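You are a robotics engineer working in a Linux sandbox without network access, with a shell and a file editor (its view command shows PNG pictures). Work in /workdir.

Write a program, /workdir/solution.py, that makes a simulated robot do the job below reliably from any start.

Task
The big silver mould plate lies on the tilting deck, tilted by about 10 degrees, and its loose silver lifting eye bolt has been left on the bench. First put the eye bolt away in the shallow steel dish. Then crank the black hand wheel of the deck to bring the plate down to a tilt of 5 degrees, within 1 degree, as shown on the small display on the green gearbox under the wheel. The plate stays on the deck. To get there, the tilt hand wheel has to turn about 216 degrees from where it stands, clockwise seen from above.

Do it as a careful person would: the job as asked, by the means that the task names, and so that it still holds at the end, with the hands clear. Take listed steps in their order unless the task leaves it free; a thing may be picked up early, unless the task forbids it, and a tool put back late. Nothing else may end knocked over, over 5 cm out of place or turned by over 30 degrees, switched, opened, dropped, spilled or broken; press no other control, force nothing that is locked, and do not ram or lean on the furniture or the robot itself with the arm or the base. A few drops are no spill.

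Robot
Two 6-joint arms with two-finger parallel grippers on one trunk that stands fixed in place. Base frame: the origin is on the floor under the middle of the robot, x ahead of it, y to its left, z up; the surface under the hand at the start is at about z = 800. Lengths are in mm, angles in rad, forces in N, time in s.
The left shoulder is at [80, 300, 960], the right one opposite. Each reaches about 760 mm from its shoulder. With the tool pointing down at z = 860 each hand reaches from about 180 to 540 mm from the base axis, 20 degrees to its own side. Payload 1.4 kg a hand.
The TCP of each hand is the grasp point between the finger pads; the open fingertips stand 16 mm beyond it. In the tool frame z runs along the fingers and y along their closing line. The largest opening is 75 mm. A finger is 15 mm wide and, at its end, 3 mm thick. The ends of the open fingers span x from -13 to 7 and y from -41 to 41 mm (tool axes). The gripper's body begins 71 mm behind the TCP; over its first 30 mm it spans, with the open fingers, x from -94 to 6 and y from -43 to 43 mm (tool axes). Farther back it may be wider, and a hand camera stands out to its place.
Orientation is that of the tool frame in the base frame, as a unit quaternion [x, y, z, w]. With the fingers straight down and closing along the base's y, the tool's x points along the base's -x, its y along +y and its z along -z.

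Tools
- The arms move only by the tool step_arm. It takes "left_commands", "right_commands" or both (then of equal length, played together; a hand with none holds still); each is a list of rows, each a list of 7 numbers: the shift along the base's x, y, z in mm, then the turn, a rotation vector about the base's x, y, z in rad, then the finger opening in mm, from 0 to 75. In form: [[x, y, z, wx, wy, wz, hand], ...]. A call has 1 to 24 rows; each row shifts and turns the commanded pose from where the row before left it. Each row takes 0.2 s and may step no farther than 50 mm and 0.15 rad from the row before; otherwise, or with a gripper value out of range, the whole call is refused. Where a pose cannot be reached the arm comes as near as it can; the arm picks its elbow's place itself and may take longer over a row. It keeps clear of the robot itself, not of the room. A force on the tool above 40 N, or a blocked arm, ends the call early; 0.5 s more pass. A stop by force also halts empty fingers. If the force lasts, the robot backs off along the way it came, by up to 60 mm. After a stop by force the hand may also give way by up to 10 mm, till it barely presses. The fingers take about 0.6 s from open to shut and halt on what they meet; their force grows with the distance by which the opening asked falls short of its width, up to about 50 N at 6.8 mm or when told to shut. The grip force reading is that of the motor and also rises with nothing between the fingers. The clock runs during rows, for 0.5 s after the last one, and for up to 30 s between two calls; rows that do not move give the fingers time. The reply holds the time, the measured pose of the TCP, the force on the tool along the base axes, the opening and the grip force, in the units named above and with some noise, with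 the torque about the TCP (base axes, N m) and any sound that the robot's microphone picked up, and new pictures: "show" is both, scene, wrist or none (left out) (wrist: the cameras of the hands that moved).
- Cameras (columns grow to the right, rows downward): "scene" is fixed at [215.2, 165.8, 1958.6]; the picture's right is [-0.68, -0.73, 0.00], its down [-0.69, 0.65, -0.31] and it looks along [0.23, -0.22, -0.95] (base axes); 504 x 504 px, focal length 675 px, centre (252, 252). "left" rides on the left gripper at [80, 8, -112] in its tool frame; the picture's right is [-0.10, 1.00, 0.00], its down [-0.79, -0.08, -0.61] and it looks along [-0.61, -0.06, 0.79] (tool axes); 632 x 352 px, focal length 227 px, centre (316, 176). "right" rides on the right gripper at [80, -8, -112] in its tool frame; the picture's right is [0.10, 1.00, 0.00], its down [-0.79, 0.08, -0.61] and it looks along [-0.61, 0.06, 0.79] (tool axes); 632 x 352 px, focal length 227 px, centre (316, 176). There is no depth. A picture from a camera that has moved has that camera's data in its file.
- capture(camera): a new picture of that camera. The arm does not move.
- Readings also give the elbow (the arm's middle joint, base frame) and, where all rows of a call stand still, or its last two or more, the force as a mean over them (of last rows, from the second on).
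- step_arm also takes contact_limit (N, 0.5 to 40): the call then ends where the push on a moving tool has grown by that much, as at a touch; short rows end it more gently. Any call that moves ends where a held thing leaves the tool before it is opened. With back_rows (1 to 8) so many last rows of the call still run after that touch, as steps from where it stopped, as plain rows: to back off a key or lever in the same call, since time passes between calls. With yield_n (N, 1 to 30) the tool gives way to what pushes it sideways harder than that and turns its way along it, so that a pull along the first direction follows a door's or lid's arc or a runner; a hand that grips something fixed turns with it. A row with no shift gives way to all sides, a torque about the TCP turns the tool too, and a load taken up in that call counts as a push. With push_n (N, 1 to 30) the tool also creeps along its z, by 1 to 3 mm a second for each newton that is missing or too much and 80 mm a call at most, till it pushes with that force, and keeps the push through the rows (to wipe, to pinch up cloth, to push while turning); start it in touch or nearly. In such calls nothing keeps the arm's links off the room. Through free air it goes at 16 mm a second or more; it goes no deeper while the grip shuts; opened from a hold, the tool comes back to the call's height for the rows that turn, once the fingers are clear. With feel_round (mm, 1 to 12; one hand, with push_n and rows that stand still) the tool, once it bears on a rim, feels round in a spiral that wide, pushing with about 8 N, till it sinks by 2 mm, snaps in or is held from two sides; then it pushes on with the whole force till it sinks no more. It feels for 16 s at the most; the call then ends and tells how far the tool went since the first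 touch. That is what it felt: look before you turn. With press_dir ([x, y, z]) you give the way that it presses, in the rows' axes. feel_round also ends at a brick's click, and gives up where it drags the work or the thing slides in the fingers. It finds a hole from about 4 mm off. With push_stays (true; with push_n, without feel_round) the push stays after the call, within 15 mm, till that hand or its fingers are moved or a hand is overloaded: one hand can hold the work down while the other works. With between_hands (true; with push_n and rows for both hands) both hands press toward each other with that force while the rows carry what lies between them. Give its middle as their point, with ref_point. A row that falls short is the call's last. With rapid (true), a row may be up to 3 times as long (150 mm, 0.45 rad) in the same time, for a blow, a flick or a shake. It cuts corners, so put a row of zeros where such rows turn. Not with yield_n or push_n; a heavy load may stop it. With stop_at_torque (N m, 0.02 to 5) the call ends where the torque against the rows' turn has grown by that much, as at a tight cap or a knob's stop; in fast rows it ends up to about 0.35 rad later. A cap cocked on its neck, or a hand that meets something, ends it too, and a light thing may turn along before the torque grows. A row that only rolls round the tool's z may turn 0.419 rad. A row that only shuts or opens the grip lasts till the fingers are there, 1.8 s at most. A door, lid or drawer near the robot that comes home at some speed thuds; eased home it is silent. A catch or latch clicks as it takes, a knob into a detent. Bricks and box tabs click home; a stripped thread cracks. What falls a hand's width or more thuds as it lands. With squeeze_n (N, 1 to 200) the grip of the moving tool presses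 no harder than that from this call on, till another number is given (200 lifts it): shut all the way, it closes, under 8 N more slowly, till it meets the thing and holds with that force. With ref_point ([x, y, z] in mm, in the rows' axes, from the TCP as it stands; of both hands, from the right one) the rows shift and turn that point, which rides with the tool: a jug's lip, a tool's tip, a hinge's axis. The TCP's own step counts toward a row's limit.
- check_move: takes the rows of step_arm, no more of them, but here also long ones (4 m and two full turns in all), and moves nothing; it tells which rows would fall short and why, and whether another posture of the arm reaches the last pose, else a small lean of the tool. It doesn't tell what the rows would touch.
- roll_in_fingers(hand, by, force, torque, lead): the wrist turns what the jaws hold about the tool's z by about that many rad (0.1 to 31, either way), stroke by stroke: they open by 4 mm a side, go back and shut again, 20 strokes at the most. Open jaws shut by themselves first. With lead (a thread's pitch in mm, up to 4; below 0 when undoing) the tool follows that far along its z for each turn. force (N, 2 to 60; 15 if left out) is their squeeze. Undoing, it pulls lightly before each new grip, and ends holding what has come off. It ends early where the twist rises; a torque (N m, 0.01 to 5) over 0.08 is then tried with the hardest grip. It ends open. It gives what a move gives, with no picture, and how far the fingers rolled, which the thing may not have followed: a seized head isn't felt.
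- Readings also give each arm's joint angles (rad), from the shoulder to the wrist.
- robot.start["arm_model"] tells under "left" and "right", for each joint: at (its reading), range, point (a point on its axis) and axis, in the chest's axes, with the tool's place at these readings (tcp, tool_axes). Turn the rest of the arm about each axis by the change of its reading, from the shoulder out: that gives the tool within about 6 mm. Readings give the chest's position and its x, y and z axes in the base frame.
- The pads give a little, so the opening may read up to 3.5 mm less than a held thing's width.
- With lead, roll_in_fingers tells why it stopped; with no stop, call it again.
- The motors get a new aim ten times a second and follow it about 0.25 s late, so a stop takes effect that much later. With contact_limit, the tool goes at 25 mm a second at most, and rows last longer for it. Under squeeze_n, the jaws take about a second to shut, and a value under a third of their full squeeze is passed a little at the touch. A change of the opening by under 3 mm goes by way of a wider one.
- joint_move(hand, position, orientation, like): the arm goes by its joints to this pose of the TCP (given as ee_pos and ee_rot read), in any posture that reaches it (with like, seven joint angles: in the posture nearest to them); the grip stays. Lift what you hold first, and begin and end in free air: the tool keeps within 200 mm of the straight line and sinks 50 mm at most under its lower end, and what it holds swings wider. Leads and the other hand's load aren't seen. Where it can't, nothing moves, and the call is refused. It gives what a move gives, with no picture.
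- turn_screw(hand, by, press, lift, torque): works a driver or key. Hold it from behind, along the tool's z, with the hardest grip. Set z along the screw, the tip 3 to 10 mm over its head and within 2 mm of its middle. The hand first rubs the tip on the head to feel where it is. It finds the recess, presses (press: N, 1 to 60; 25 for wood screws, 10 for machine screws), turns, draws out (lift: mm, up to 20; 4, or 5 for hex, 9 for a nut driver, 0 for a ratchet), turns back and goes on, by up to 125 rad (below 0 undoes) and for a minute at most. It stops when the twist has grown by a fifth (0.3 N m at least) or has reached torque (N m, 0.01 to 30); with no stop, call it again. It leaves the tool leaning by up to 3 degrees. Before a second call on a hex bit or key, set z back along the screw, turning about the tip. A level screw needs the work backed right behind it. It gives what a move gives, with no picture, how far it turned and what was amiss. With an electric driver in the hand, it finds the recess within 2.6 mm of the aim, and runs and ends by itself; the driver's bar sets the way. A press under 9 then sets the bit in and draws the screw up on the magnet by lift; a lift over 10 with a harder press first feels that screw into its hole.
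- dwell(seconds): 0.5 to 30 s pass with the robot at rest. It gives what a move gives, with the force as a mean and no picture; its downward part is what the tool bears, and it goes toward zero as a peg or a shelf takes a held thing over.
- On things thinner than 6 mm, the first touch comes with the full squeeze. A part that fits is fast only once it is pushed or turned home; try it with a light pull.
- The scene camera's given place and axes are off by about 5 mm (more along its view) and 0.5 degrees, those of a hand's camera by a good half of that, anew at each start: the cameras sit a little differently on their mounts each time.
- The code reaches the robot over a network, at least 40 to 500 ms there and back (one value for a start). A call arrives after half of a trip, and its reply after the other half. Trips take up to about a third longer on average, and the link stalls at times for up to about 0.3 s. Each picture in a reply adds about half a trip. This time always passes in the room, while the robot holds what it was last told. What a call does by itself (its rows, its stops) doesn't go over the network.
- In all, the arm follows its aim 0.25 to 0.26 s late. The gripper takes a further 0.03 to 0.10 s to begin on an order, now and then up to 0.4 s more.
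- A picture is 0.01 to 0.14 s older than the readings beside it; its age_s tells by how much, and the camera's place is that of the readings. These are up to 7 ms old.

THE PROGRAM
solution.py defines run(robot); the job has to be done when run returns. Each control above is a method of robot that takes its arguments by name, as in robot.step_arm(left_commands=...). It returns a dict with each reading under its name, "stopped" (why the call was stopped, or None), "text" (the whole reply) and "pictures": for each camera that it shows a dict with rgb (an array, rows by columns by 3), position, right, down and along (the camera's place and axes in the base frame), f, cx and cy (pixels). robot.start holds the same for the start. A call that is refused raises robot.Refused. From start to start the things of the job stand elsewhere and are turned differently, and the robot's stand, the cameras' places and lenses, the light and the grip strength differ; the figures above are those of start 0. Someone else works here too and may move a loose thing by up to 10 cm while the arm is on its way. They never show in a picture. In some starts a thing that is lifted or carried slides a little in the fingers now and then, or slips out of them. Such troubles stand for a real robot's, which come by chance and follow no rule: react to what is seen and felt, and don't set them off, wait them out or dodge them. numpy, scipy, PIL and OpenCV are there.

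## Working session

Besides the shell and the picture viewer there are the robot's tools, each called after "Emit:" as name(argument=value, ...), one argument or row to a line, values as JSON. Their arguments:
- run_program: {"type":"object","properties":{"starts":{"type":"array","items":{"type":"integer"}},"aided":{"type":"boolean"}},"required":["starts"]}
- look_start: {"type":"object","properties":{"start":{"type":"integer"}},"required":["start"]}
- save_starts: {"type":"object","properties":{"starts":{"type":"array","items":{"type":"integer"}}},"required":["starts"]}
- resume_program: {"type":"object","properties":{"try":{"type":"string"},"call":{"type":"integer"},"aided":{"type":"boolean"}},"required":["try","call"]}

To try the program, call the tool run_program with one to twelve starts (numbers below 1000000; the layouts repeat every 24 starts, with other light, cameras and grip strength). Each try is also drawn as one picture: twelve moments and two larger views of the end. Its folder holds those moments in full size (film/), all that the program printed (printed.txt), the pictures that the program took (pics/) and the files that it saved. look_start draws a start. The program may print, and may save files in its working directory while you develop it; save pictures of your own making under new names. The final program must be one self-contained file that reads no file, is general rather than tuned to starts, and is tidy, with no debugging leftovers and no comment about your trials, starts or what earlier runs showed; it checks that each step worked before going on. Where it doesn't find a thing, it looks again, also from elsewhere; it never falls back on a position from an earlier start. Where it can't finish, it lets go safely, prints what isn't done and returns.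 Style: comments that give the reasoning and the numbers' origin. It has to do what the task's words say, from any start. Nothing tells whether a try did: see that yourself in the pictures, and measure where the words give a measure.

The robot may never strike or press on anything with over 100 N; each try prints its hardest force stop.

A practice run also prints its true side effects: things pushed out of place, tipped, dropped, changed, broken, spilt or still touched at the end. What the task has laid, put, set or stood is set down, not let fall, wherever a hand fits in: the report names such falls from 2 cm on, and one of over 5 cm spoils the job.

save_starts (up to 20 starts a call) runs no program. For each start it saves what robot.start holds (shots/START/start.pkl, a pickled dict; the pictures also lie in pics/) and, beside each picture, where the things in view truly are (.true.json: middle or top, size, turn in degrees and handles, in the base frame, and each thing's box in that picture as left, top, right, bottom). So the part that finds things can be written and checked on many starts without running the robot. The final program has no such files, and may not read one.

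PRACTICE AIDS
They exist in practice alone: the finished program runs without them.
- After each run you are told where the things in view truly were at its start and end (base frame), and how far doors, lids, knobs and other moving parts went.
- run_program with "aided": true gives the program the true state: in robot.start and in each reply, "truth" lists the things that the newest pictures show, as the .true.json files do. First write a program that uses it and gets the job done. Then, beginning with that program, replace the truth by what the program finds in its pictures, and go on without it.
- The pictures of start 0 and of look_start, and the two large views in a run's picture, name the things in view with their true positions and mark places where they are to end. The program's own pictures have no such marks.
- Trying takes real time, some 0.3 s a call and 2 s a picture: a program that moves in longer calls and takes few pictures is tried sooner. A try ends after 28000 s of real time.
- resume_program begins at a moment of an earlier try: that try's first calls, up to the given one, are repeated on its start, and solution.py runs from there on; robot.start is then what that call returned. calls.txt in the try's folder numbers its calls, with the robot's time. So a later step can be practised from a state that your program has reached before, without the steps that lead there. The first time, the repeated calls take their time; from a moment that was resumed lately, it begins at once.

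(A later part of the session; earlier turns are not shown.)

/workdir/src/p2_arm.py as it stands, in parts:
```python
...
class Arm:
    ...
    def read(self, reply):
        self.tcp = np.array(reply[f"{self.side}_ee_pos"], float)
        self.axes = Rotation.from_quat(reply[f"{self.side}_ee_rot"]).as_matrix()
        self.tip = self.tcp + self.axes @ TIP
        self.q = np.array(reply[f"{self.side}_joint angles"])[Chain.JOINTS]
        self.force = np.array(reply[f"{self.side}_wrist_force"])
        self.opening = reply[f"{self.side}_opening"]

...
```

Emit:
run_program(
  starts=[1,14,22,12,3,10],
  aided=true,
)

```text
start 1: the program crashed; ended at 294 s after 148 calls; force stops 0; side effects: none; picture: runs/028_start1/film.png
truly, at the start (base frame, mm): eye bolt middle [459.0, -53.0, 804.0], turned 143.0 degrees; steel parts dish middle [564.0, -268.0, 821.0], turned -161.0 degrees; tilt hand wheel middle [596.0, 55.0, 1021.0], turned to 455.7 degrees (shut 0.0, open 2160.0)
truly, at the end (base frame, mm): eye bolt middle [459.0, -53.0, 804.0], turned 143.0 degrees; steel parts dish middle [564.0, -268.0, 821.0], turned -161.0 degrees; tilt hand wheel middle [605.0, 63.0, 1021.0], turned to 171.3 degrees (shut 0.0, open 2160.0)
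truly, parts that move: tilt hand wheel turns from 0 (shut) to 2160 (open) degrees: 455.7 at the start, 171.3 to 455.7 on the way, 171.3 at the end
overshot
Traceback (most recent call last):
  File "solution.py", line 1124, in run
    try: _run(W())
         ~~~~^^^^^
  File "solution.py", line 1077, in run
    w.run()
    ~~~~~^^
  File "solution.py", line 912, in run
    reckoned = tilt + self.crank((GOAL_TILT - tilt) * WHEEL_PER_TILT) / WHEEL_PER_TILT
                      ~~~~~~~~~~^^^^^^^^^^^^^^^^^^^^^^^^^^^^^^^^^^^^^
  File "solution.py", line 940, in crank
    raise Unfinished(f"the hand wheel lacks {np.degrees(abs(turn - done)):.0f} degrees")
<run_path>.Unfinished: the hand wheel lacks 66 degrees

start 14: the program crashed; ended at 283 s after 155 calls; force stops 0; side effects: none; picture: runs/028_start14/film.png
truly, at the start (base frame, mm): eye bolt middle [280.0, 60.0, 804.0], turned -81.0 degrees; steel parts dish middle [549.0, -151.0, 821.0], turned 120.0 degrees; tilt hand wheel middle [596.0, 105.0, 1021.0], turned to 455.7 degrees (shut 0.0, open 2160.0)
truly, at the end (base frame, mm): eye bolt middle [280.0, 60.0, 804.0], turned -81.0 degrees; steel parts dish middle [549.0, -151.0, 821.0], turned 120.0 degrees; tilt hand wheel middle [605.0, 112.0, 1021.0], turned to 165.6 degrees (shut 0.0, open 2160.0)
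truly, parts that move: tilt hand wheel turns from 0 (shut) to 2160 (open) degrees: 455.7 at the start, 165.6 to 455.7 on the way, 165.6 at the end
overshot
The left arm stopped in row 18 (left hand): the arm was blocked (hand on something outside); the commanded pose is now the measured one
The left arm stopped in row 12 (left hand): the arm was blocked (hand on something outside); the commanded pose is now the measured one
The left arm stopped in row 24 (left hand): the arm was blocked (hand on something outside); the commanded pose is now the measured one
Traceback (most recent call last):
  File "solution.py", line 1124, in run
    try: _run(W())
         ~~~~^^^^^
  File "solution.py", line 1077, in run
    w.run()
    ~~~~~^^
  File "solution.py", line 912, in run
    reckoned = tilt + self.crank((GOAL_TILT - tilt) * WHEEL_PER_TILT) / WHEEL_PER_TILT
                      ~~~~~~~~~~^^^^^^^^^^^^^^^^^^^^^^^^^^^^^^^^^^^^^
  File "solution.py", line 940, in crank
    raise Unfinished(f"the hand wheel lacks {np.degrees(abs(turn - done)):.0f} degrees")
<run_path>.Unfinished: the hand wheel lacks 77 degrees

start 22: the program crashed; ended at 99 s after 53 calls; force stops 0; side effects: none; picture: runs/028_start22/film.png
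truly, at the start (base frame, mm): eye bolt middle [340.0, -45.0, 804.0], turned -140.0 degrees; steel parts dish middle [548.0, -304.0, 821.0], turned 81.0 degrees; tilt hand wheel middle [646.0, 5.0, 1021.0], turned to 455.7 degrees (shut 0.0, open 2160.0)
truly, at the end (base frame, mm): eye bolt middle [340.0, -45.0, 804.0], turned -140.0 degrees; steel parts dish middle [548.0, -304.0, 821.0], turned 81.0 degrees; tilt hand wheel middle [652.0, 22.0, 1021.0], turned to 224.6 degrees (shut 0.0, open 2160.0)
truly, parts that move: tilt hand wheel turns from 0 (shut) to 2160 (open) degrees: 455.7 at the start, 224.6 to 455.7 on the way, 224.6 at the end
Traceback (most recent call last):
  File "solution.py", line 1124, in run
    try: _run(W())
         ~~~~^^^^^
  File "solution.py", line 1074, in run
    w.crank(np.radians(-280)); TASK_TURN=np.radians(64); print('overshot')
    ~~~~~~~^^^^^^^^^^^^^^^^^^
  File "solution.py", line 941, in crank
    arm, plan, span = self.plan_stroke(turn - done, busy, failed)
                      ~~~~~~~~~~~~~~~~^^^^^^^^^^^^^^^^^^^^^^^^^^^
  File "solution.py", line 1104, in f
    r=g(s,*a,**k); _p(name,_f(r),extra(s,a)); return r
  File "solution.py", line 984, in plan_stroke
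    raise Unfinished("the crank handle is out of reach")
<run_path>.Unfinished: the crank handle is out of reach

start 12: the program crashed; ended at 268 s after 154 calls; force stops 3, the hardest at 40 N; side effects: none; picture: runs/028_start12/film.png
truly, at the start (base frame, mm): eye bolt middle [286.0, -110.0, 804.0], turned -169.0 degrees; steel parts dish middle [455.0, -107.0, 821.0], turned 103.0 degrees; tilt hand wheel middle [596.0, 5.0, 1021.0], turned to 455.7 degrees (shut 0.0, open 2160.0)
truly, at the end (base frame, mm): eye bolt middle [286.0, -110.0, 804.0], turned -169.0 degrees; steel parts dish middle [455.0, -107.0, 821.0], turned 103.0 degrees; tilt hand wheel middle [605.0, 13.0, 1021.0], turned to 170.3 degrees (shut 0.0, open 2160.0)
truly, parts that move: tilt hand wheel turns from 0 (shut) to 2160 (open) degrees: 455.7 at the start, 170.3 to 455.7 on the way, 170.3 at the end
overshot
The left arm stopped in row 11 (left hand): the force on the tool passed its limit at 40 N (the readings are from after the stop); the commanded pose is now the measured one
The left arm stopped in row 5 (left hand): the force on the tool passed its limit at 40 N (the readings are from after the stop); the commanded pose is now the measured one
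The left arm stopped in row 13 (left hand): the arm was blocked (hand on something outside); the commanded pose is now the measured one
The left arm stopped in row 4 (left hand): the force on the tool passed its limit at 40 N (the readings are from after the stop); the commanded pose is now the measured one
Traceback (most recent call last):
  File "solution.py", line 1124, in run
    try: _run(W())
         ~~~~^^^^^
  File "solution.py", line 1077, in run
    w.run()
    ~~~~~^^
  File "solution.py", line 912, in run
    reckoned = tilt + self.crank((GOAL_TILT - tilt) * WHEEL_PER_TILT) / WHEEL_PER_TILT
                      ~~~~~~~~~~^^^^^^^^^^^^^^^^^^^^^^^^^^^^^^^^^^^^^
  File "solution.py", line 941, in crank
    arm, plan, span = self.plan_stroke(turn - done, busy, failed)
                      ~~~~~~~~~~~~~~~~^^^^^^^^^^^^^^^^^^^^^^^^^^^
  File "solution.py", line 1104, in f
    r=g(s,*a,**k); _p(name,_f(r),extra(s,a)); return r
  File "solution.py", line 984, in plan_stroke
    raise Unfinished("the crank handle is out of reach")
<run_path>.Unfinished: the crank handle is out of reach

start 3: the program ran to its end; ended at 94 s after 49 calls; force stops 0; side effects: none; picture: runs/028_start3/film.png
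truly, at the start (base frame, mm): eye bolt middle [273.0, 19.0, 804.0], turned 146.0 degrees; steel parts dish middle [573.0, -127.0, 821.0], turned 78.0 degrees; tilt hand wheel middle [546.0, 105.0, 1021.0], turned to 455.7 degrees (shut 0.0, open 2160.0)
truly, at the end (base frame, mm): eye bolt middle [273.0, 19.0, 804.0], turned 146.0 degrees; steel parts dish middle [573.0, -127.0, 821.0], turned 78.0 degrees; tilt hand wheel middle [550.0, 124.0, 1021.0], turned to 239.6 degrees (shut 0.0, open 2160.0)
truly, parts that move: tilt hand wheel turns from 0 (shut) to 2160 (open) degrees: 455.7 at the start, 239.6 to 455.7 on the way, 239.6 at the end
The display can't be read; by the wheel's turn the tilt is 5.1 degrees.

start 10: the program ran to its end; ended at 93 s after 54 calls; force stops 0; side effects: none; picture: runs/028_start10/film.png
truly, at the start (base frame, mm): eye bolt middle [282.0, -114.0, 804.0], turned -162.0 degrees; steel parts dish middle [458.0, -195.0, 821.0], turned -76.0 degrees; tilt hand wheel middle [546.0, 5.0, 1021.0], turned to 455.7 degrees (shut 0.0, open 2160.0); tilting deck middle [769.0, 480.0, 889.0], turned to 9.5 degrees (shut 0.0, open 45.0); mould plate middle [775.0, 484.0, 993.0], turned -90.0 degrees
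truly, at the end (base frame, mm): eye bolt middle [282.0, -114.0, 804.0], turned -162.0 degrees; steel parts dish middle [458.0, -195.0, 821.0], turned -76.0 degrees; tilt hand wheel middle [550.0, 24.0, 1021.0], turned to 241.1 degrees (shut 0.0, open 2160.0)
truly, parts that move: tilt hand wheel turns from 0 (shut) to 2160 (open) degrees: 455.7 at the start, 241.1 to 455.7 on the way, 241.1 at the end; tilting deck turns from 0 (shut) to 45 (open) degrees: 9.5 at the start, 9.5 to 9.5 on the way, 9.5 at the end
The display can't be read; by the wheel's turn the tilt is 5.0 degrees.
```

```bash
cd /workdir; for s in 1 12 14; do echo == $s; grep -E "plan_stroke|take_handle|display|stroke|measure_turn|STOP" runs/028_start$s/trace.txt | cut -c1-220; done; ls dev; cat runs/028_start1/calls.txt | tail -30
```

```text
== 1
   3.5 plan_stroke (left [ 624.4   10.2 1058.8    0.3    1.3] -1.48) 
  18.8 take_handle [ 583.6   -1.4 1100.7] 21.60
  25.2 stroke -1.63 (-1.48 8.00 [-8.9  1.4  0.2])
  28.5 measure_turn -1.43 
  28.5 plan_stroke (left [ 561.2   57.5 1058.8    0.3    1.3] -1.15) 
  42.5 take_handle [ 520.    45.2 1099.6] 22.20
  48.1 stroke -1.32 (-1.15 8.00 [-7.6  0.1 -3.1])
  51.3 measure_turn -1.14 
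  51.3 plan_stroke (left [ 581.6  120.  1055.9    0.4    1.1] -1.16) 
  64.0 take_handle [ 547.8  104.9 1099. ] 21.50
  69.7 stroke -1.10 (-1.16 8.00 [-7.4  0.5 -1.6])
  72.9 measure_turn -1.11 
  72.9 plan_stroke (left [ 645.8  121.4 1055.9    0.1    1.1] -0.67) 
  84.8 take_handle [ 609.5  114.1 1105.4] 21.90
  89.2 stroke -0.59 (-0.67 8.00 [-7.6  1.  -3.3])
  92.6 measure_turn -0.65 
  92.6 plan_stroke (left [ 673.3   90.7 1055.9   -0.     1.1] -0.56) 
 107.7 take_handle [ 636.3   87.8 1108.3] 22.00
 111.8 stroke -0.47 (-0.56 8.00 [-1.9 -0.4  0.7])
 119.9 measure_turn -0.55 
 123.7     read_display hand 3.70 score ((0.81 0.86 0.15) (0.81 0.90 0.34)) true (175.40)
 123.7 plan_stroke (left [ 674.9   47.6 1055.9   -0.7    1.1] 1.09) 
 137.1 take_handle [ 644.7   59.4 1107.7] 22.20
 142.8 stroke -0.17 (1.09 8.00 [-10.7   6.7  -0.8])
 151.1 measure_turn -0.02 
 151.1 plan_stroke (left [ 674.7   46.1 1055.9   -0.7    1.1] 1.11) 
 165.8 take_handle [ 648.6   55.7 1108.3] 21.90
 171.8 stroke -0.12 (1.11 14.00 [ 2.2 -1.3 -0.3])
 180.2 measure_turn -0.02 
 180.2 plan_stroke (left [ 677.5   49.9 1055.9   -0.4    1.1] 0.57) 
 193.7 take_handle [ 644.4   53.3 1110.2] 21.10
 198.8 stroke -0.07 (0.57 20.00 [-12.7   7.6  -5.8])
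 206.7 measure_turn -0.00 
 206.7 plan_stroke (left [ 674.6   45.  1055.9   -0.7    1.1] 0.99) 
 222.6 take_handle [ 648.3   54.5 1107.7] 21.90
 228.9 stroke -0.09 (0.99 20 [-11.6   7.2  -2.1])
 237.2 measure_turn -0.02 
 237.2 plan_stroke (left [ 677.3   48.8 1055.9   -0.4    1.1] 0.57) 
 250.9 take_handle [ 644.5   52.9 1109.4] 21.10
 256.5 stroke -0.10 (0.57 20 [-9.6  5.6 -0.2])
 264.9 measure_turn -0.01 
 264.9 plan_stroke (left [ 674.3   43.5 1055.9   -0.7    1.1] 1.01) 
 279.2 take_handle [ 647.7   52.8 1107.7] 21.80
 285.4 stroke -0.13 (1.01 20 [-5.9  3.9 -0.2])
 293.2 measure_turn 0.00 
== 12
   3.4 plan_stroke (left [ 624.   -43.  1058.8    0.     1.3] -1.33) 
  21.0 take_handle [ 599.5  -43.7 1094.9] 20.80
  26.8 stroke -1.23 (-1.33 8.00 [-0.7  0.4  1.2])
  29.9 measure_turn -1.29 
  29.9 plan_stroke (left [ 562.4   -2.2 1058.8    0.2    1.3] -1.20) 
  42.8 take_handle [ 536.6   -4.7 1094.1] 20.70
  48.3 stroke -1.21 (-1.20 8.00 [-3.9  0.7  0.1])
  51.7 measure_turn -1.18 
  51.7 plan_stroke (left [ 575.1   65.  1055.9    0.3    1.1] -1.14) 
  64.8 take_handle [ 556.7   60.8 1093.3] 20.50
  70.3 stroke -1.19 (-1.14 8.00 [-6.2  1.4 -1.1])
  74.2 measure_turn -1.12 
  74.2 plan_stroke (left [ 638.    76.2 1055.9    0.2    1.1] -0.72) 
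  86.8 take_handle [ 619.4   72.9 1093.3] 20.50
  91.2 stroke -0.78 (-0.72 8.00 [ 3.4 -0.6  1.6])
  95.4 measure_turn -0.71 
  95.4 plan_stroke (left [ 670.1   45.4 1055.9    0.     1.1] -0.58) 
 106.3 take_handle [ 651.2   44.6 1094. ] 20.60
 110.1 stroke -0.61 (-0.58 8.00 [ 8.1 -4.2  2.3])
 119.2 measure_turn -0.51 
 123.0     read_display hand 3.70 score ((0.85 0.94 0.18) (0.85 0.95 0.38)) true (178.90)
 123.0 plan_stroke (left [ 674.2    4.4 1055.9   -0.6    1.1] 0.68) 
 134.9 take_handle [ 659.6    6.3 1092.5] 21.20
 139.5 stroke 0.11 (0.68 8.00 [-11.8   7.1  -6.8])
 148.2 measure_turn -0.02 
 148.2 plan_stroke (left [ 674.1    3.4 1055.9   -0.6    1.1] 0.69) 
 166.8 take_handle [ 661.1    6.8 1093.4] 21.00
 169.6 STOP left stopped in row 11 (left hand): the force on the tool passed its limit at 40 N (the readings are from after the stop); the commanded pose is now the measured one ['stroke', 'f', 'crank', 'run'] [655.4, 8.
 170.6 stroke 0.04 (0.69 14.00 [-2.2  1.9 -2.6])
 178.4 measure_turn -0.08 
 178.4 plan_stroke (left [ 673.7   -1.2 1055.9   -0.6    1.1] 0.74) 
 197.2 take_handle [ 660.3    1.7 1093.3] 21.60
 198.7 STOP left stopped in row 5 (left hand): the force on the tool passed its limit at 40 N (the readings are from after the stop); the commanded pose is now the measured one ['stroke', 'f', 'crank', 'run'] [654.0, 8.4
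 199.6 stroke 0.08 (0.74 20.00 [-4.3  0.5 -0.2])
 207.9 measure_turn -0.02 
 207.9 plan_stroke (left [ 673.6   -2.2 1055.9   -0.6    1.1] 0.75) 
 225.1 take_handle [ 657.5    1.6 1092.3] 21.90
 228.9 STOP left stopped in row 13 (left hand): the arm was blocked (hand on something outside); the commanded pose is now the measured one ['stroke', 'f', 'crank', 'run'] [647.0, 8.3, 1066.7] [-8.2, 3.5, -4.5]
 229.8 stroke 0.11 (0.75 20 [-5.6  3.3 -1.9])
 237.7 measure_turn -0.03 
 237.7 plan_stroke (left [ 673.4   -3.8 1055.9   -0.6    1.1] 0.68) 
 257.0 take_handle [ 657.4   -0.2 1093.2] 21.70
 258.5 STOP left stopped in row 4 (left hand): the force on the tool passed its limit at 40 N (the readings are from after the stop); the commanded pose is now the measured one ['stroke', 'f', 'crank', 'run'] [650.2, 8.2
 259.4 stroke 0.05 (0.68 20 [-2.2  0.4  1. ])
 267.7 measure_turn -0.02 
== 14
   3.3 plan_stroke (left [ 622.9   67.4 1055.9    0.3    1.1] -1.48) 
  21.7 take_handle [ 597.3   45.8 1102.4] 21.30
  27.9 stroke -1.48 (-1.48 8.00 [-8.8 -0.3  0.2])
  30.9 measure_turn -1.41 
  30.9 plan_stroke (left [ 558.2  113.4 1053.     0.4    1. ] -1.16) 
  43.6 take_handle [ 539.6   93.1 1100.1] 20.70
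  49.0 stroke -1.20 (-1.16 8.00 [-11.7  -0.8  -5.5])
  52.1 measure_turn -1.18 
  52.1 plan_stroke (left [ 583.3  176.2 1055.9    0.3    1.1] -1.15) 
  64.1 take_handle [ 561.8  158.3 1104.2] 20.50
  69.5 stroke -1.20 (-1.15 8.00 [-11.9   0.3   0.5])
  72.7 measure_turn -1.13 
  72.7 plan_stroke (left [ 648.6  174.9 1055.9    0.1    1.1] -0.58) 
  85.8 take_handle [ 624.5  160.9 1108. ] 20.70
  89.7 stroke -0.60 (-0.58 8.00 [ 9.9 -3.3  5.4])
  93.0 measure_turn -0.58 
  93.0 plan_stroke (left [ 672.6  146.8 1055.9   -0.1    1.1] -0.58) 
 104.4 take_handle [ 647.   133.4 1108.3] 20.30
 108.4 stroke -0.57 (-0.58 8.00 [-8.5  1.9 -4.7])
 115.7 measure_turn -0.58 
 118.8     read_display hand 3.60 score ((0.87 0.91 0.15) (0.87 0.90 0.16)) true (174.80)
 118.8 plan_stroke (left [ 675.8  104.2 1055.9   -0.6    1.1] 1.17) 
 131.3 take_handle [ 655.2   97.4 1107.1] 20.30
 136.9 stroke 0.03 (1.17 8.00 [-4.6  1.9 -3.4])
 144.6 measure_turn -0.02 
 144.6 plan_stroke (left [ 675.7  103.1 1055.9   -0.6    1.1] 1.19) 
 161.3 take_handle [ 655.4   96.7 1107.8] 20.70
 166.1 STOP left stopped in row 18 (left hand): the arm was blocked (hand on something outside); the commanded pose is now the measured one ['stroke', 'f', 'crank', 'run'] [653.5, 100.7, 1085.5] [-2.1, 1.4, -1.8]
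 167.0 stroke -0.03 (1.19 14.00 [-6.7  3.6 -3.5])
 174.5 measure_turn -0.06 
 174.5 plan_stroke (left [ 677.5  104.5 1055.9   -0.3    1.1] 0.70) 
 187.9 take_handle [ 651.3   95.3 1108.4] 20.90
 193.0 stroke -0.01 (0.70 20.00 [-17.3   9.8 -11.2])
 200.5 measure_turn -0.02 
 200.5 plan_stroke (left [ 673.1   96.2 1055.9   -0.8    1.1] 1.27) 
 213.7 take_handle [ 652.4   93.1 1105.5] 21.20
 220.5 stroke -0.02 (1.27 20 [ 8.6 -4.6  3.5])
 228.0 measure_turn -0.01 
 228.0 plan_stroke (left [ 677.2  103.  1055.9   -0.3    1.1] 0.71) 
 241.7 take_handle [ 651.    93.2 1108.6] 20.70
 245.3 STOP left stopped in row 12 (left hand): the arm was blocked (hand on something outside); the commanded pose is now the measured one ['stroke', 'f', 'crank', 'run'] [656.3, 98.2, 1087.2] [-1.5, -1.5, 0.2]
 246.3 stroke 0.01 (0.71 20 [-6.4  2.7  0. ])
 253.9 measure_turn -0.02 
 253.9 plan_stroke (left [ 672.6   94.2 1055.9   -0.8    1.1] 1.30) 
 268.2 take_handle [ 651.5   91.3 1106.1] 20.80
 274.2 STOP left stopped in row 24 (left hand): the arm was blocked (hand on something outside); the commanded pose is now the measured one ['stroke', 'f', 'crank', 'run'] [649.1, 93.2, 1080.4] [4.9, -3.8, 5.2]
 275.1 stroke -0.08 (1.30 20 [-3.2  2.5 -0.4])
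 283.0 measure_turn -0.03 
b1.py
b2.py
b3.py
base.py
bench.py
build.sh
c1.py
c2.py
d1.py
d2.py
d3.py
e1.py
e2.py
e3.py
e4.py
e5.py
e6.py
e7.py
e8.py
e8w.py
e9.py
e9w.py
g1.py
h1.py
k1.py
k2.py
k3.py
k4.py
kin.py
lcd.pkl
model22.py
mont.py
overview.py
sum.py
t1.py
t2.py
t3.py
t4.py
t5.py
t6.py
t7.py
t8.py
vis0.py
wrap.py
x1.py
x2.py
x3.py
119 232.3 s step_arm
120 232.6 s capture
121 237.2 s step_arm
122 237.4 s capture
123 242.2 s step_arm
124 242.5 s capture
125 245.2 s step_arm
126 245.6 s capture
127 248.9 s step_arm
128 250.9 s step_arm
129 255.3 s step_arm
130 256.5 s step_arm
131 258.4 s step_arm
132 260.1 s step_arm
133 260.4 s capture
134 264.9 s step_arm
135 265.3 s capture
136 270.6 s step_arm
137 270.9 s capture
138 273.9 s step_arm
139 274.2 s capture
140 277.4 s step_arm
141 279.2 s step_arm
142 284.3 s step_arm
143 285.4 s step_arm
144 287.2 s step_arm
145 288.7 s step_arm
146 289.0 s capture
147 293.2 s step_arm
148 293.6 s capture
```

View /workdir/runs/028_start12/film.png

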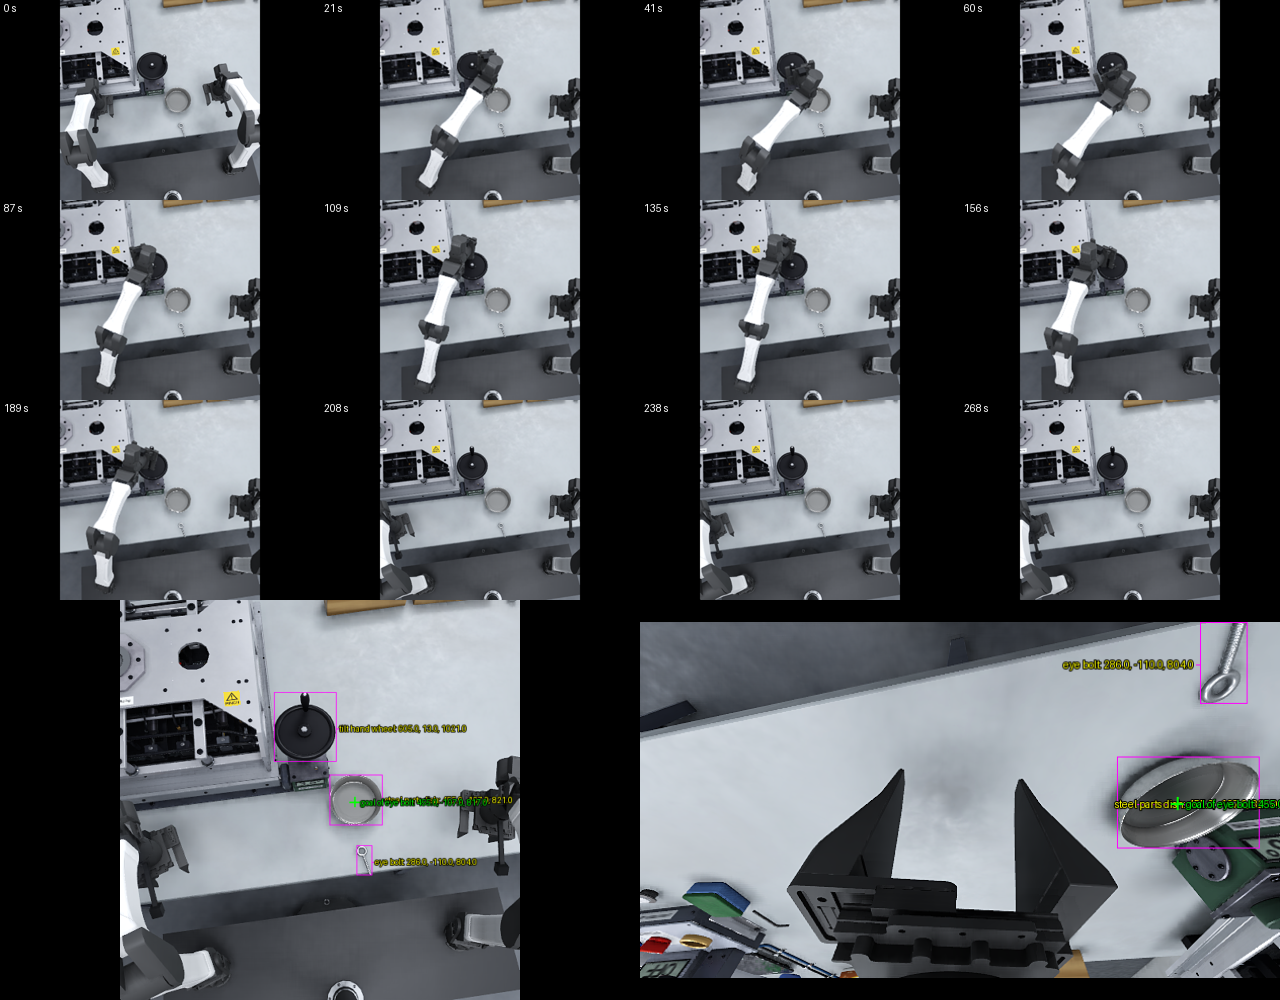

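```bash
cd /workdir; grep -E "scene" runs/023_start19/trace.txt | cut -c1-170 | head -12; python - <<'E'
import glob,re,numpy as np
# every scene sighting of bolt and dish (truth) in normal aided runs: what the moves looked like
for d in sorted(glob.glob('runs/0[12]*_start*')):
    if d[5:8] not in('019','021','023','024','027'): continue
    try: L=open(d+'/trace.txt').read().splitlines()
    except: continue
    D=[tuple(map(float,re.search(r'true \(\((\S+) (\S+) (\S+)\)',l).groups())) for l in L if 'find_dish' in l and 'true ((' in l]
    B=[tuple(map(float,re.search(r'true \(\((\S+) (\S+) (\S+)\) (\S+)\)',l).groups())) for l in L if 'find_bolt' in l and 'true ((' in l]
    if not D: continue
    D=np.array(D); m=np.linalg.norm(D[:,:2]-D[0,:2],axis=1)
    B=np.array(B); ub=[tuple(B[0])]
    for b in B:
        if np.linalg.norm(b[:2]-ub[-1][:2])>15: ub.append(tuple(b))
    print(d[5:], 'dish moved %3.0f'%m.max(), D[m.argmax()][:2] if m.max()>10 else '', 'bolt',[tuple(int(x) for x in b) for b in ub])
E
```

```text
   3.5     find_wheel scene ([ 593.5    8.5 1028. ] [ 600.  -52. 1087.]) score () true (455.70)
   3.5     find_dish scene [ 381. -232.  800.] score (0.62) true ((380.00 -219.00 821.00))
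   3.5     find_bolt scene ([311. -54. 805.] 6.21) score (0.77) true ((340.00 -47.00 804.00) -4.00)Traceback (most recent call last):
  File "<stdin>", line 7, in <module>
ValueError: could not convert string to float: '821.00)'
```

```bash
cd /workdir; cut -c1-170 runs/023_start19/trace.txt | head -16; cat > dev/moves.py <<'E'
import glob,re,sys,numpy as np
# every sighting of bolt and dish (truth) in aided runs: what the moves looked like
for d in sorted(sum((glob.glob(a) for a in sys.argv[1:]),[])):
    try: L=open(d+'/trace.txt').read().splitlines()
    except: continue
    num=lambda l:tuple(map(float,re.findall(r'-?\d+\.\d+',l.split('true')[1])))
    D=[num(l) for l in L if 'find_dish' in l and 'true ((' in l]
    B=[num(l) for l in L if 'find_bolt' in l and 'true ((' in l]
    if not D: continue
    D=np.array(D); m=np.linalg.norm(D[:,:2]-D[0,:2],axis=1)
    B=np.array(B); ub=[B[0]]
    for b in B:
        if np.linalg.norm(b[:2]-ub[-1][:2])>15: ub.append(b)
    print(d[5:], 'dish',D[0,:2].astype(int),'moved %3.0f'%m.max(), D[m.argmax()][:2].astype(int) if m.max()>10 else '', 'bolt',[tuple(int(x) for x in b) for b in ub])
E
python dev/moves.py 'runs/019*' 'runs/021*' 'runs/023*' 'runs/024*' 'runs/027*'
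```

```text
   3.5     find_wheel scene ([ 593.5    8.5 1028. ] [ 600.  -52. 1087.]) score () true (455.70)
   3.5     find_dish scene [ 381. -232.  800.] score (0.62) true ((380.00 -219.00 821.00))
   3.5     find_bolt scene ([311. -54. 805.] 6.21) score (0.77) true ((340.00 -47.00 804.00) -4.00)
   3.5 plan_grasp [356.9 -57.2 800.   -0.1   0.3] 
   8.5     find_bolt hand ([314.9 -33.5 805. ] 6.25) score (0.94) true ((340.00 -47.00 804.00) -4.00)
  13.4     find_bolt hand ([311.1 -33.1 805. ] 6.21) score (0.98) true ((340.00 -47.00 804.00) -4.00)
  20.6 touch_down True ([356.8 -35.2 809.6] [3.5 2.3 2.8])
  20.6     find_bolt hand ([302.8 -34.2 814.6] 6.25) score (0.70) true ((340.00 -47.00 804.00) -4.00)
  22.6 pick True (6.00 [359.1 -47.2 829.4])
  32.2 carry True ([ 411.  -225.6  884.4    0.2    0.4] [ 407.1 -225.2  885.2] 4.40)
  32.2     find_dish hand [ 433.5 -295.   800. ] score (0.37) true ((414.00 -289.00 852.00))
  37.2 carry True ([ 464.1 -294.6  884.4    0.     0.4] [ 462.8 -293.4  884. ] 4.40)
  37.2     find_dish hand [ 477.  -365.5  800. ] score (0.36) true ((457.00 -354.00 851.00))
  42.2 carry True ([ 507.3 -370.2  884.4   -0.2    0.4] [ 506.4 -369.2  883. ] 4.40)
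  42.2     find_dish hand [ 508.5 -443.5  800. ] score (0.38) true ((491.00 -425.00 850.00))
  47.3 carry True ([ 537.7 -452.8  884.4   -0.3    0.4] [ 536.3 -451.3  883.5] 4.40)
019_start0 dish [ 587 -233] moved   0  bolt [(334, -109, 804, -83), (269, -136, 804, -126), (251, -148, 804, -134), (238, -156, 804, -132), (597, -225, 818, -150)]
019_start13 dish [ 520 -290] moved   0  bolt [(354, -190, 804, -119), (531, -285, 818, -134)]
019_start17 dish [ 399 -129] moved   0  bolt [(385, 49, 804, -64), (401, -128, 818, -84)]
019_start6 dish [425 -65] moved   0  bolt [(282, -63, 804, -4), (439, -56, 818, 18)]
021_start1 dish [ 564 -268] moved   0  bolt [(459, -53, 804, 143), (577, -273, 818, 163)]
021_start10 dish [ 458 -195] moved   0  bolt [(282, -114, 804, -162), (472, -192, 818, -168)]
021_start11 dish [ 486 -135] moved   0  bolt [(329, -96, 804, 26), (494, -129, 818, 22)]
021_start2 dish [556 -65] moved   0  bolt [(326, -104, 804, 1), (576, -72, 818, 18)]
021_start3 dish [ 573 -127] moved   0  bolt [(273, 19, 804, 146), (256, 19, 804, 130), (228, 35, 804, 151), (578, -119, 818, 70)]
021_start4 dish [ 396 -162] moved   0  bolt [(329, -8, 804, 30), (413, -154, 818, 18)]
021_start5 dish [438 -22] moved   0  bolt [(266, 21, 804, -127), (314, -57, 804, -82), (442, -23, 818, -98)]
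021_start7 dish [ 534 -201] moved   0  bolt [(354, -32, 804, -74), (544, -194, 818, -99)]
021_start8 dish [556 -80] moved   0  bolt [(346, -24, 804, 90), (527, -64, 818, 49)]
021_start9 dish [ 563 -183] moved   0  bolt [(283, -70, 804, -164), (303, -107, 804, -161), (572, -187, 818, -170)]
023_start12 dish [ 455 -107] moved   0  bolt [(286, -110, 804, -169), (297, -49, 804, 153), (306, -16, 804, 136), (456, -104, 818, -19)]
023_start14 dish [ 549 -151] moved   0  bolt [(280, 60, 804, -81), (553, -142, 818, -117)]
023_start15 dish [ 490 -159] moved   0  bolt [(265, -78, 804, -17), (496, -167, 818, -7)]
023_start16 dish [ 460 -197] moved   0  bolt [(301, -89, 804, 113), (291, -32, 804, 111), (467, -190, 818, 84)]
023_start18 dish [ 547 -115] moved   0  bolt [(382, -160, 804, 142), (560, -125, 818, -160)]
023_start19 dish [ 380 -219] moved 527 [ 496 -733] bolt [(340, -47, 804, -4)]
023_start20 dish [429 -69] moved   0  bolt [(281, -106, 804, 118), (423, -52, 818, 101)]
023_start21 dish [ 362 -132] moved   0  bolt [(353, 28, 804, -156), (371, -131, 818, -150)]
023_start22 dish [ 548 -304] moved   0  bolt [(340, -45, 804, -140), (567, -299, 818, -158)]
023_start23 dish [ 522 -225] moved   0  bolt [(330, -16, 804, -118), (527, -227, 818, -127)]
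024_start0 dish [ 587 -233] moved   0  bolt [(334, -109, 804, -83), (371, -64, 804, -59), (592, -227, 818, -128)]
024_start19 dish [ 380 -219] moved  60 [ 394 -161] bolt [(340, -47, 804, -4), (412, -159, 818, -1)]
024_start22 dish [ 548 -304] moved   0  bolt [(340, -45, 804, -140), (567, -302, 818, -158)]
024_start3 dish [ 573 -127] moved   0  bolt [(273, 19, 804, 146), (582, -110, 818, 44)]
024_start5 dish [438 -22] moved   0  bolt [(266, 21, 804, -127), (277, 93, 804, -129), (442, -20, 818, -144)]
024_start6 dish [425 -65] moved   0  bolt [(282, -63, 804, -4), (431, -63, 818, -8)]
027_start1 dish [ 564 -268] moved   0  bolt [(459, -53, 804, 143), (572, -274, 818, 163)]
027_start13 dish [ 520 -290] moved   0  bolt [(354, -190, 804, -119), (524, -281, 818, -133)]
027_start18 dish [ 547 -115] moved   1  bolt [(382, -160, 804, 142), (561, -121, 818, -159)]
027_start3 dish [ 573 -127] moved   0  bolt [(273, 19, 804, 146), (297, 15, 804, 153), (592, -121, 818, 180)]
```

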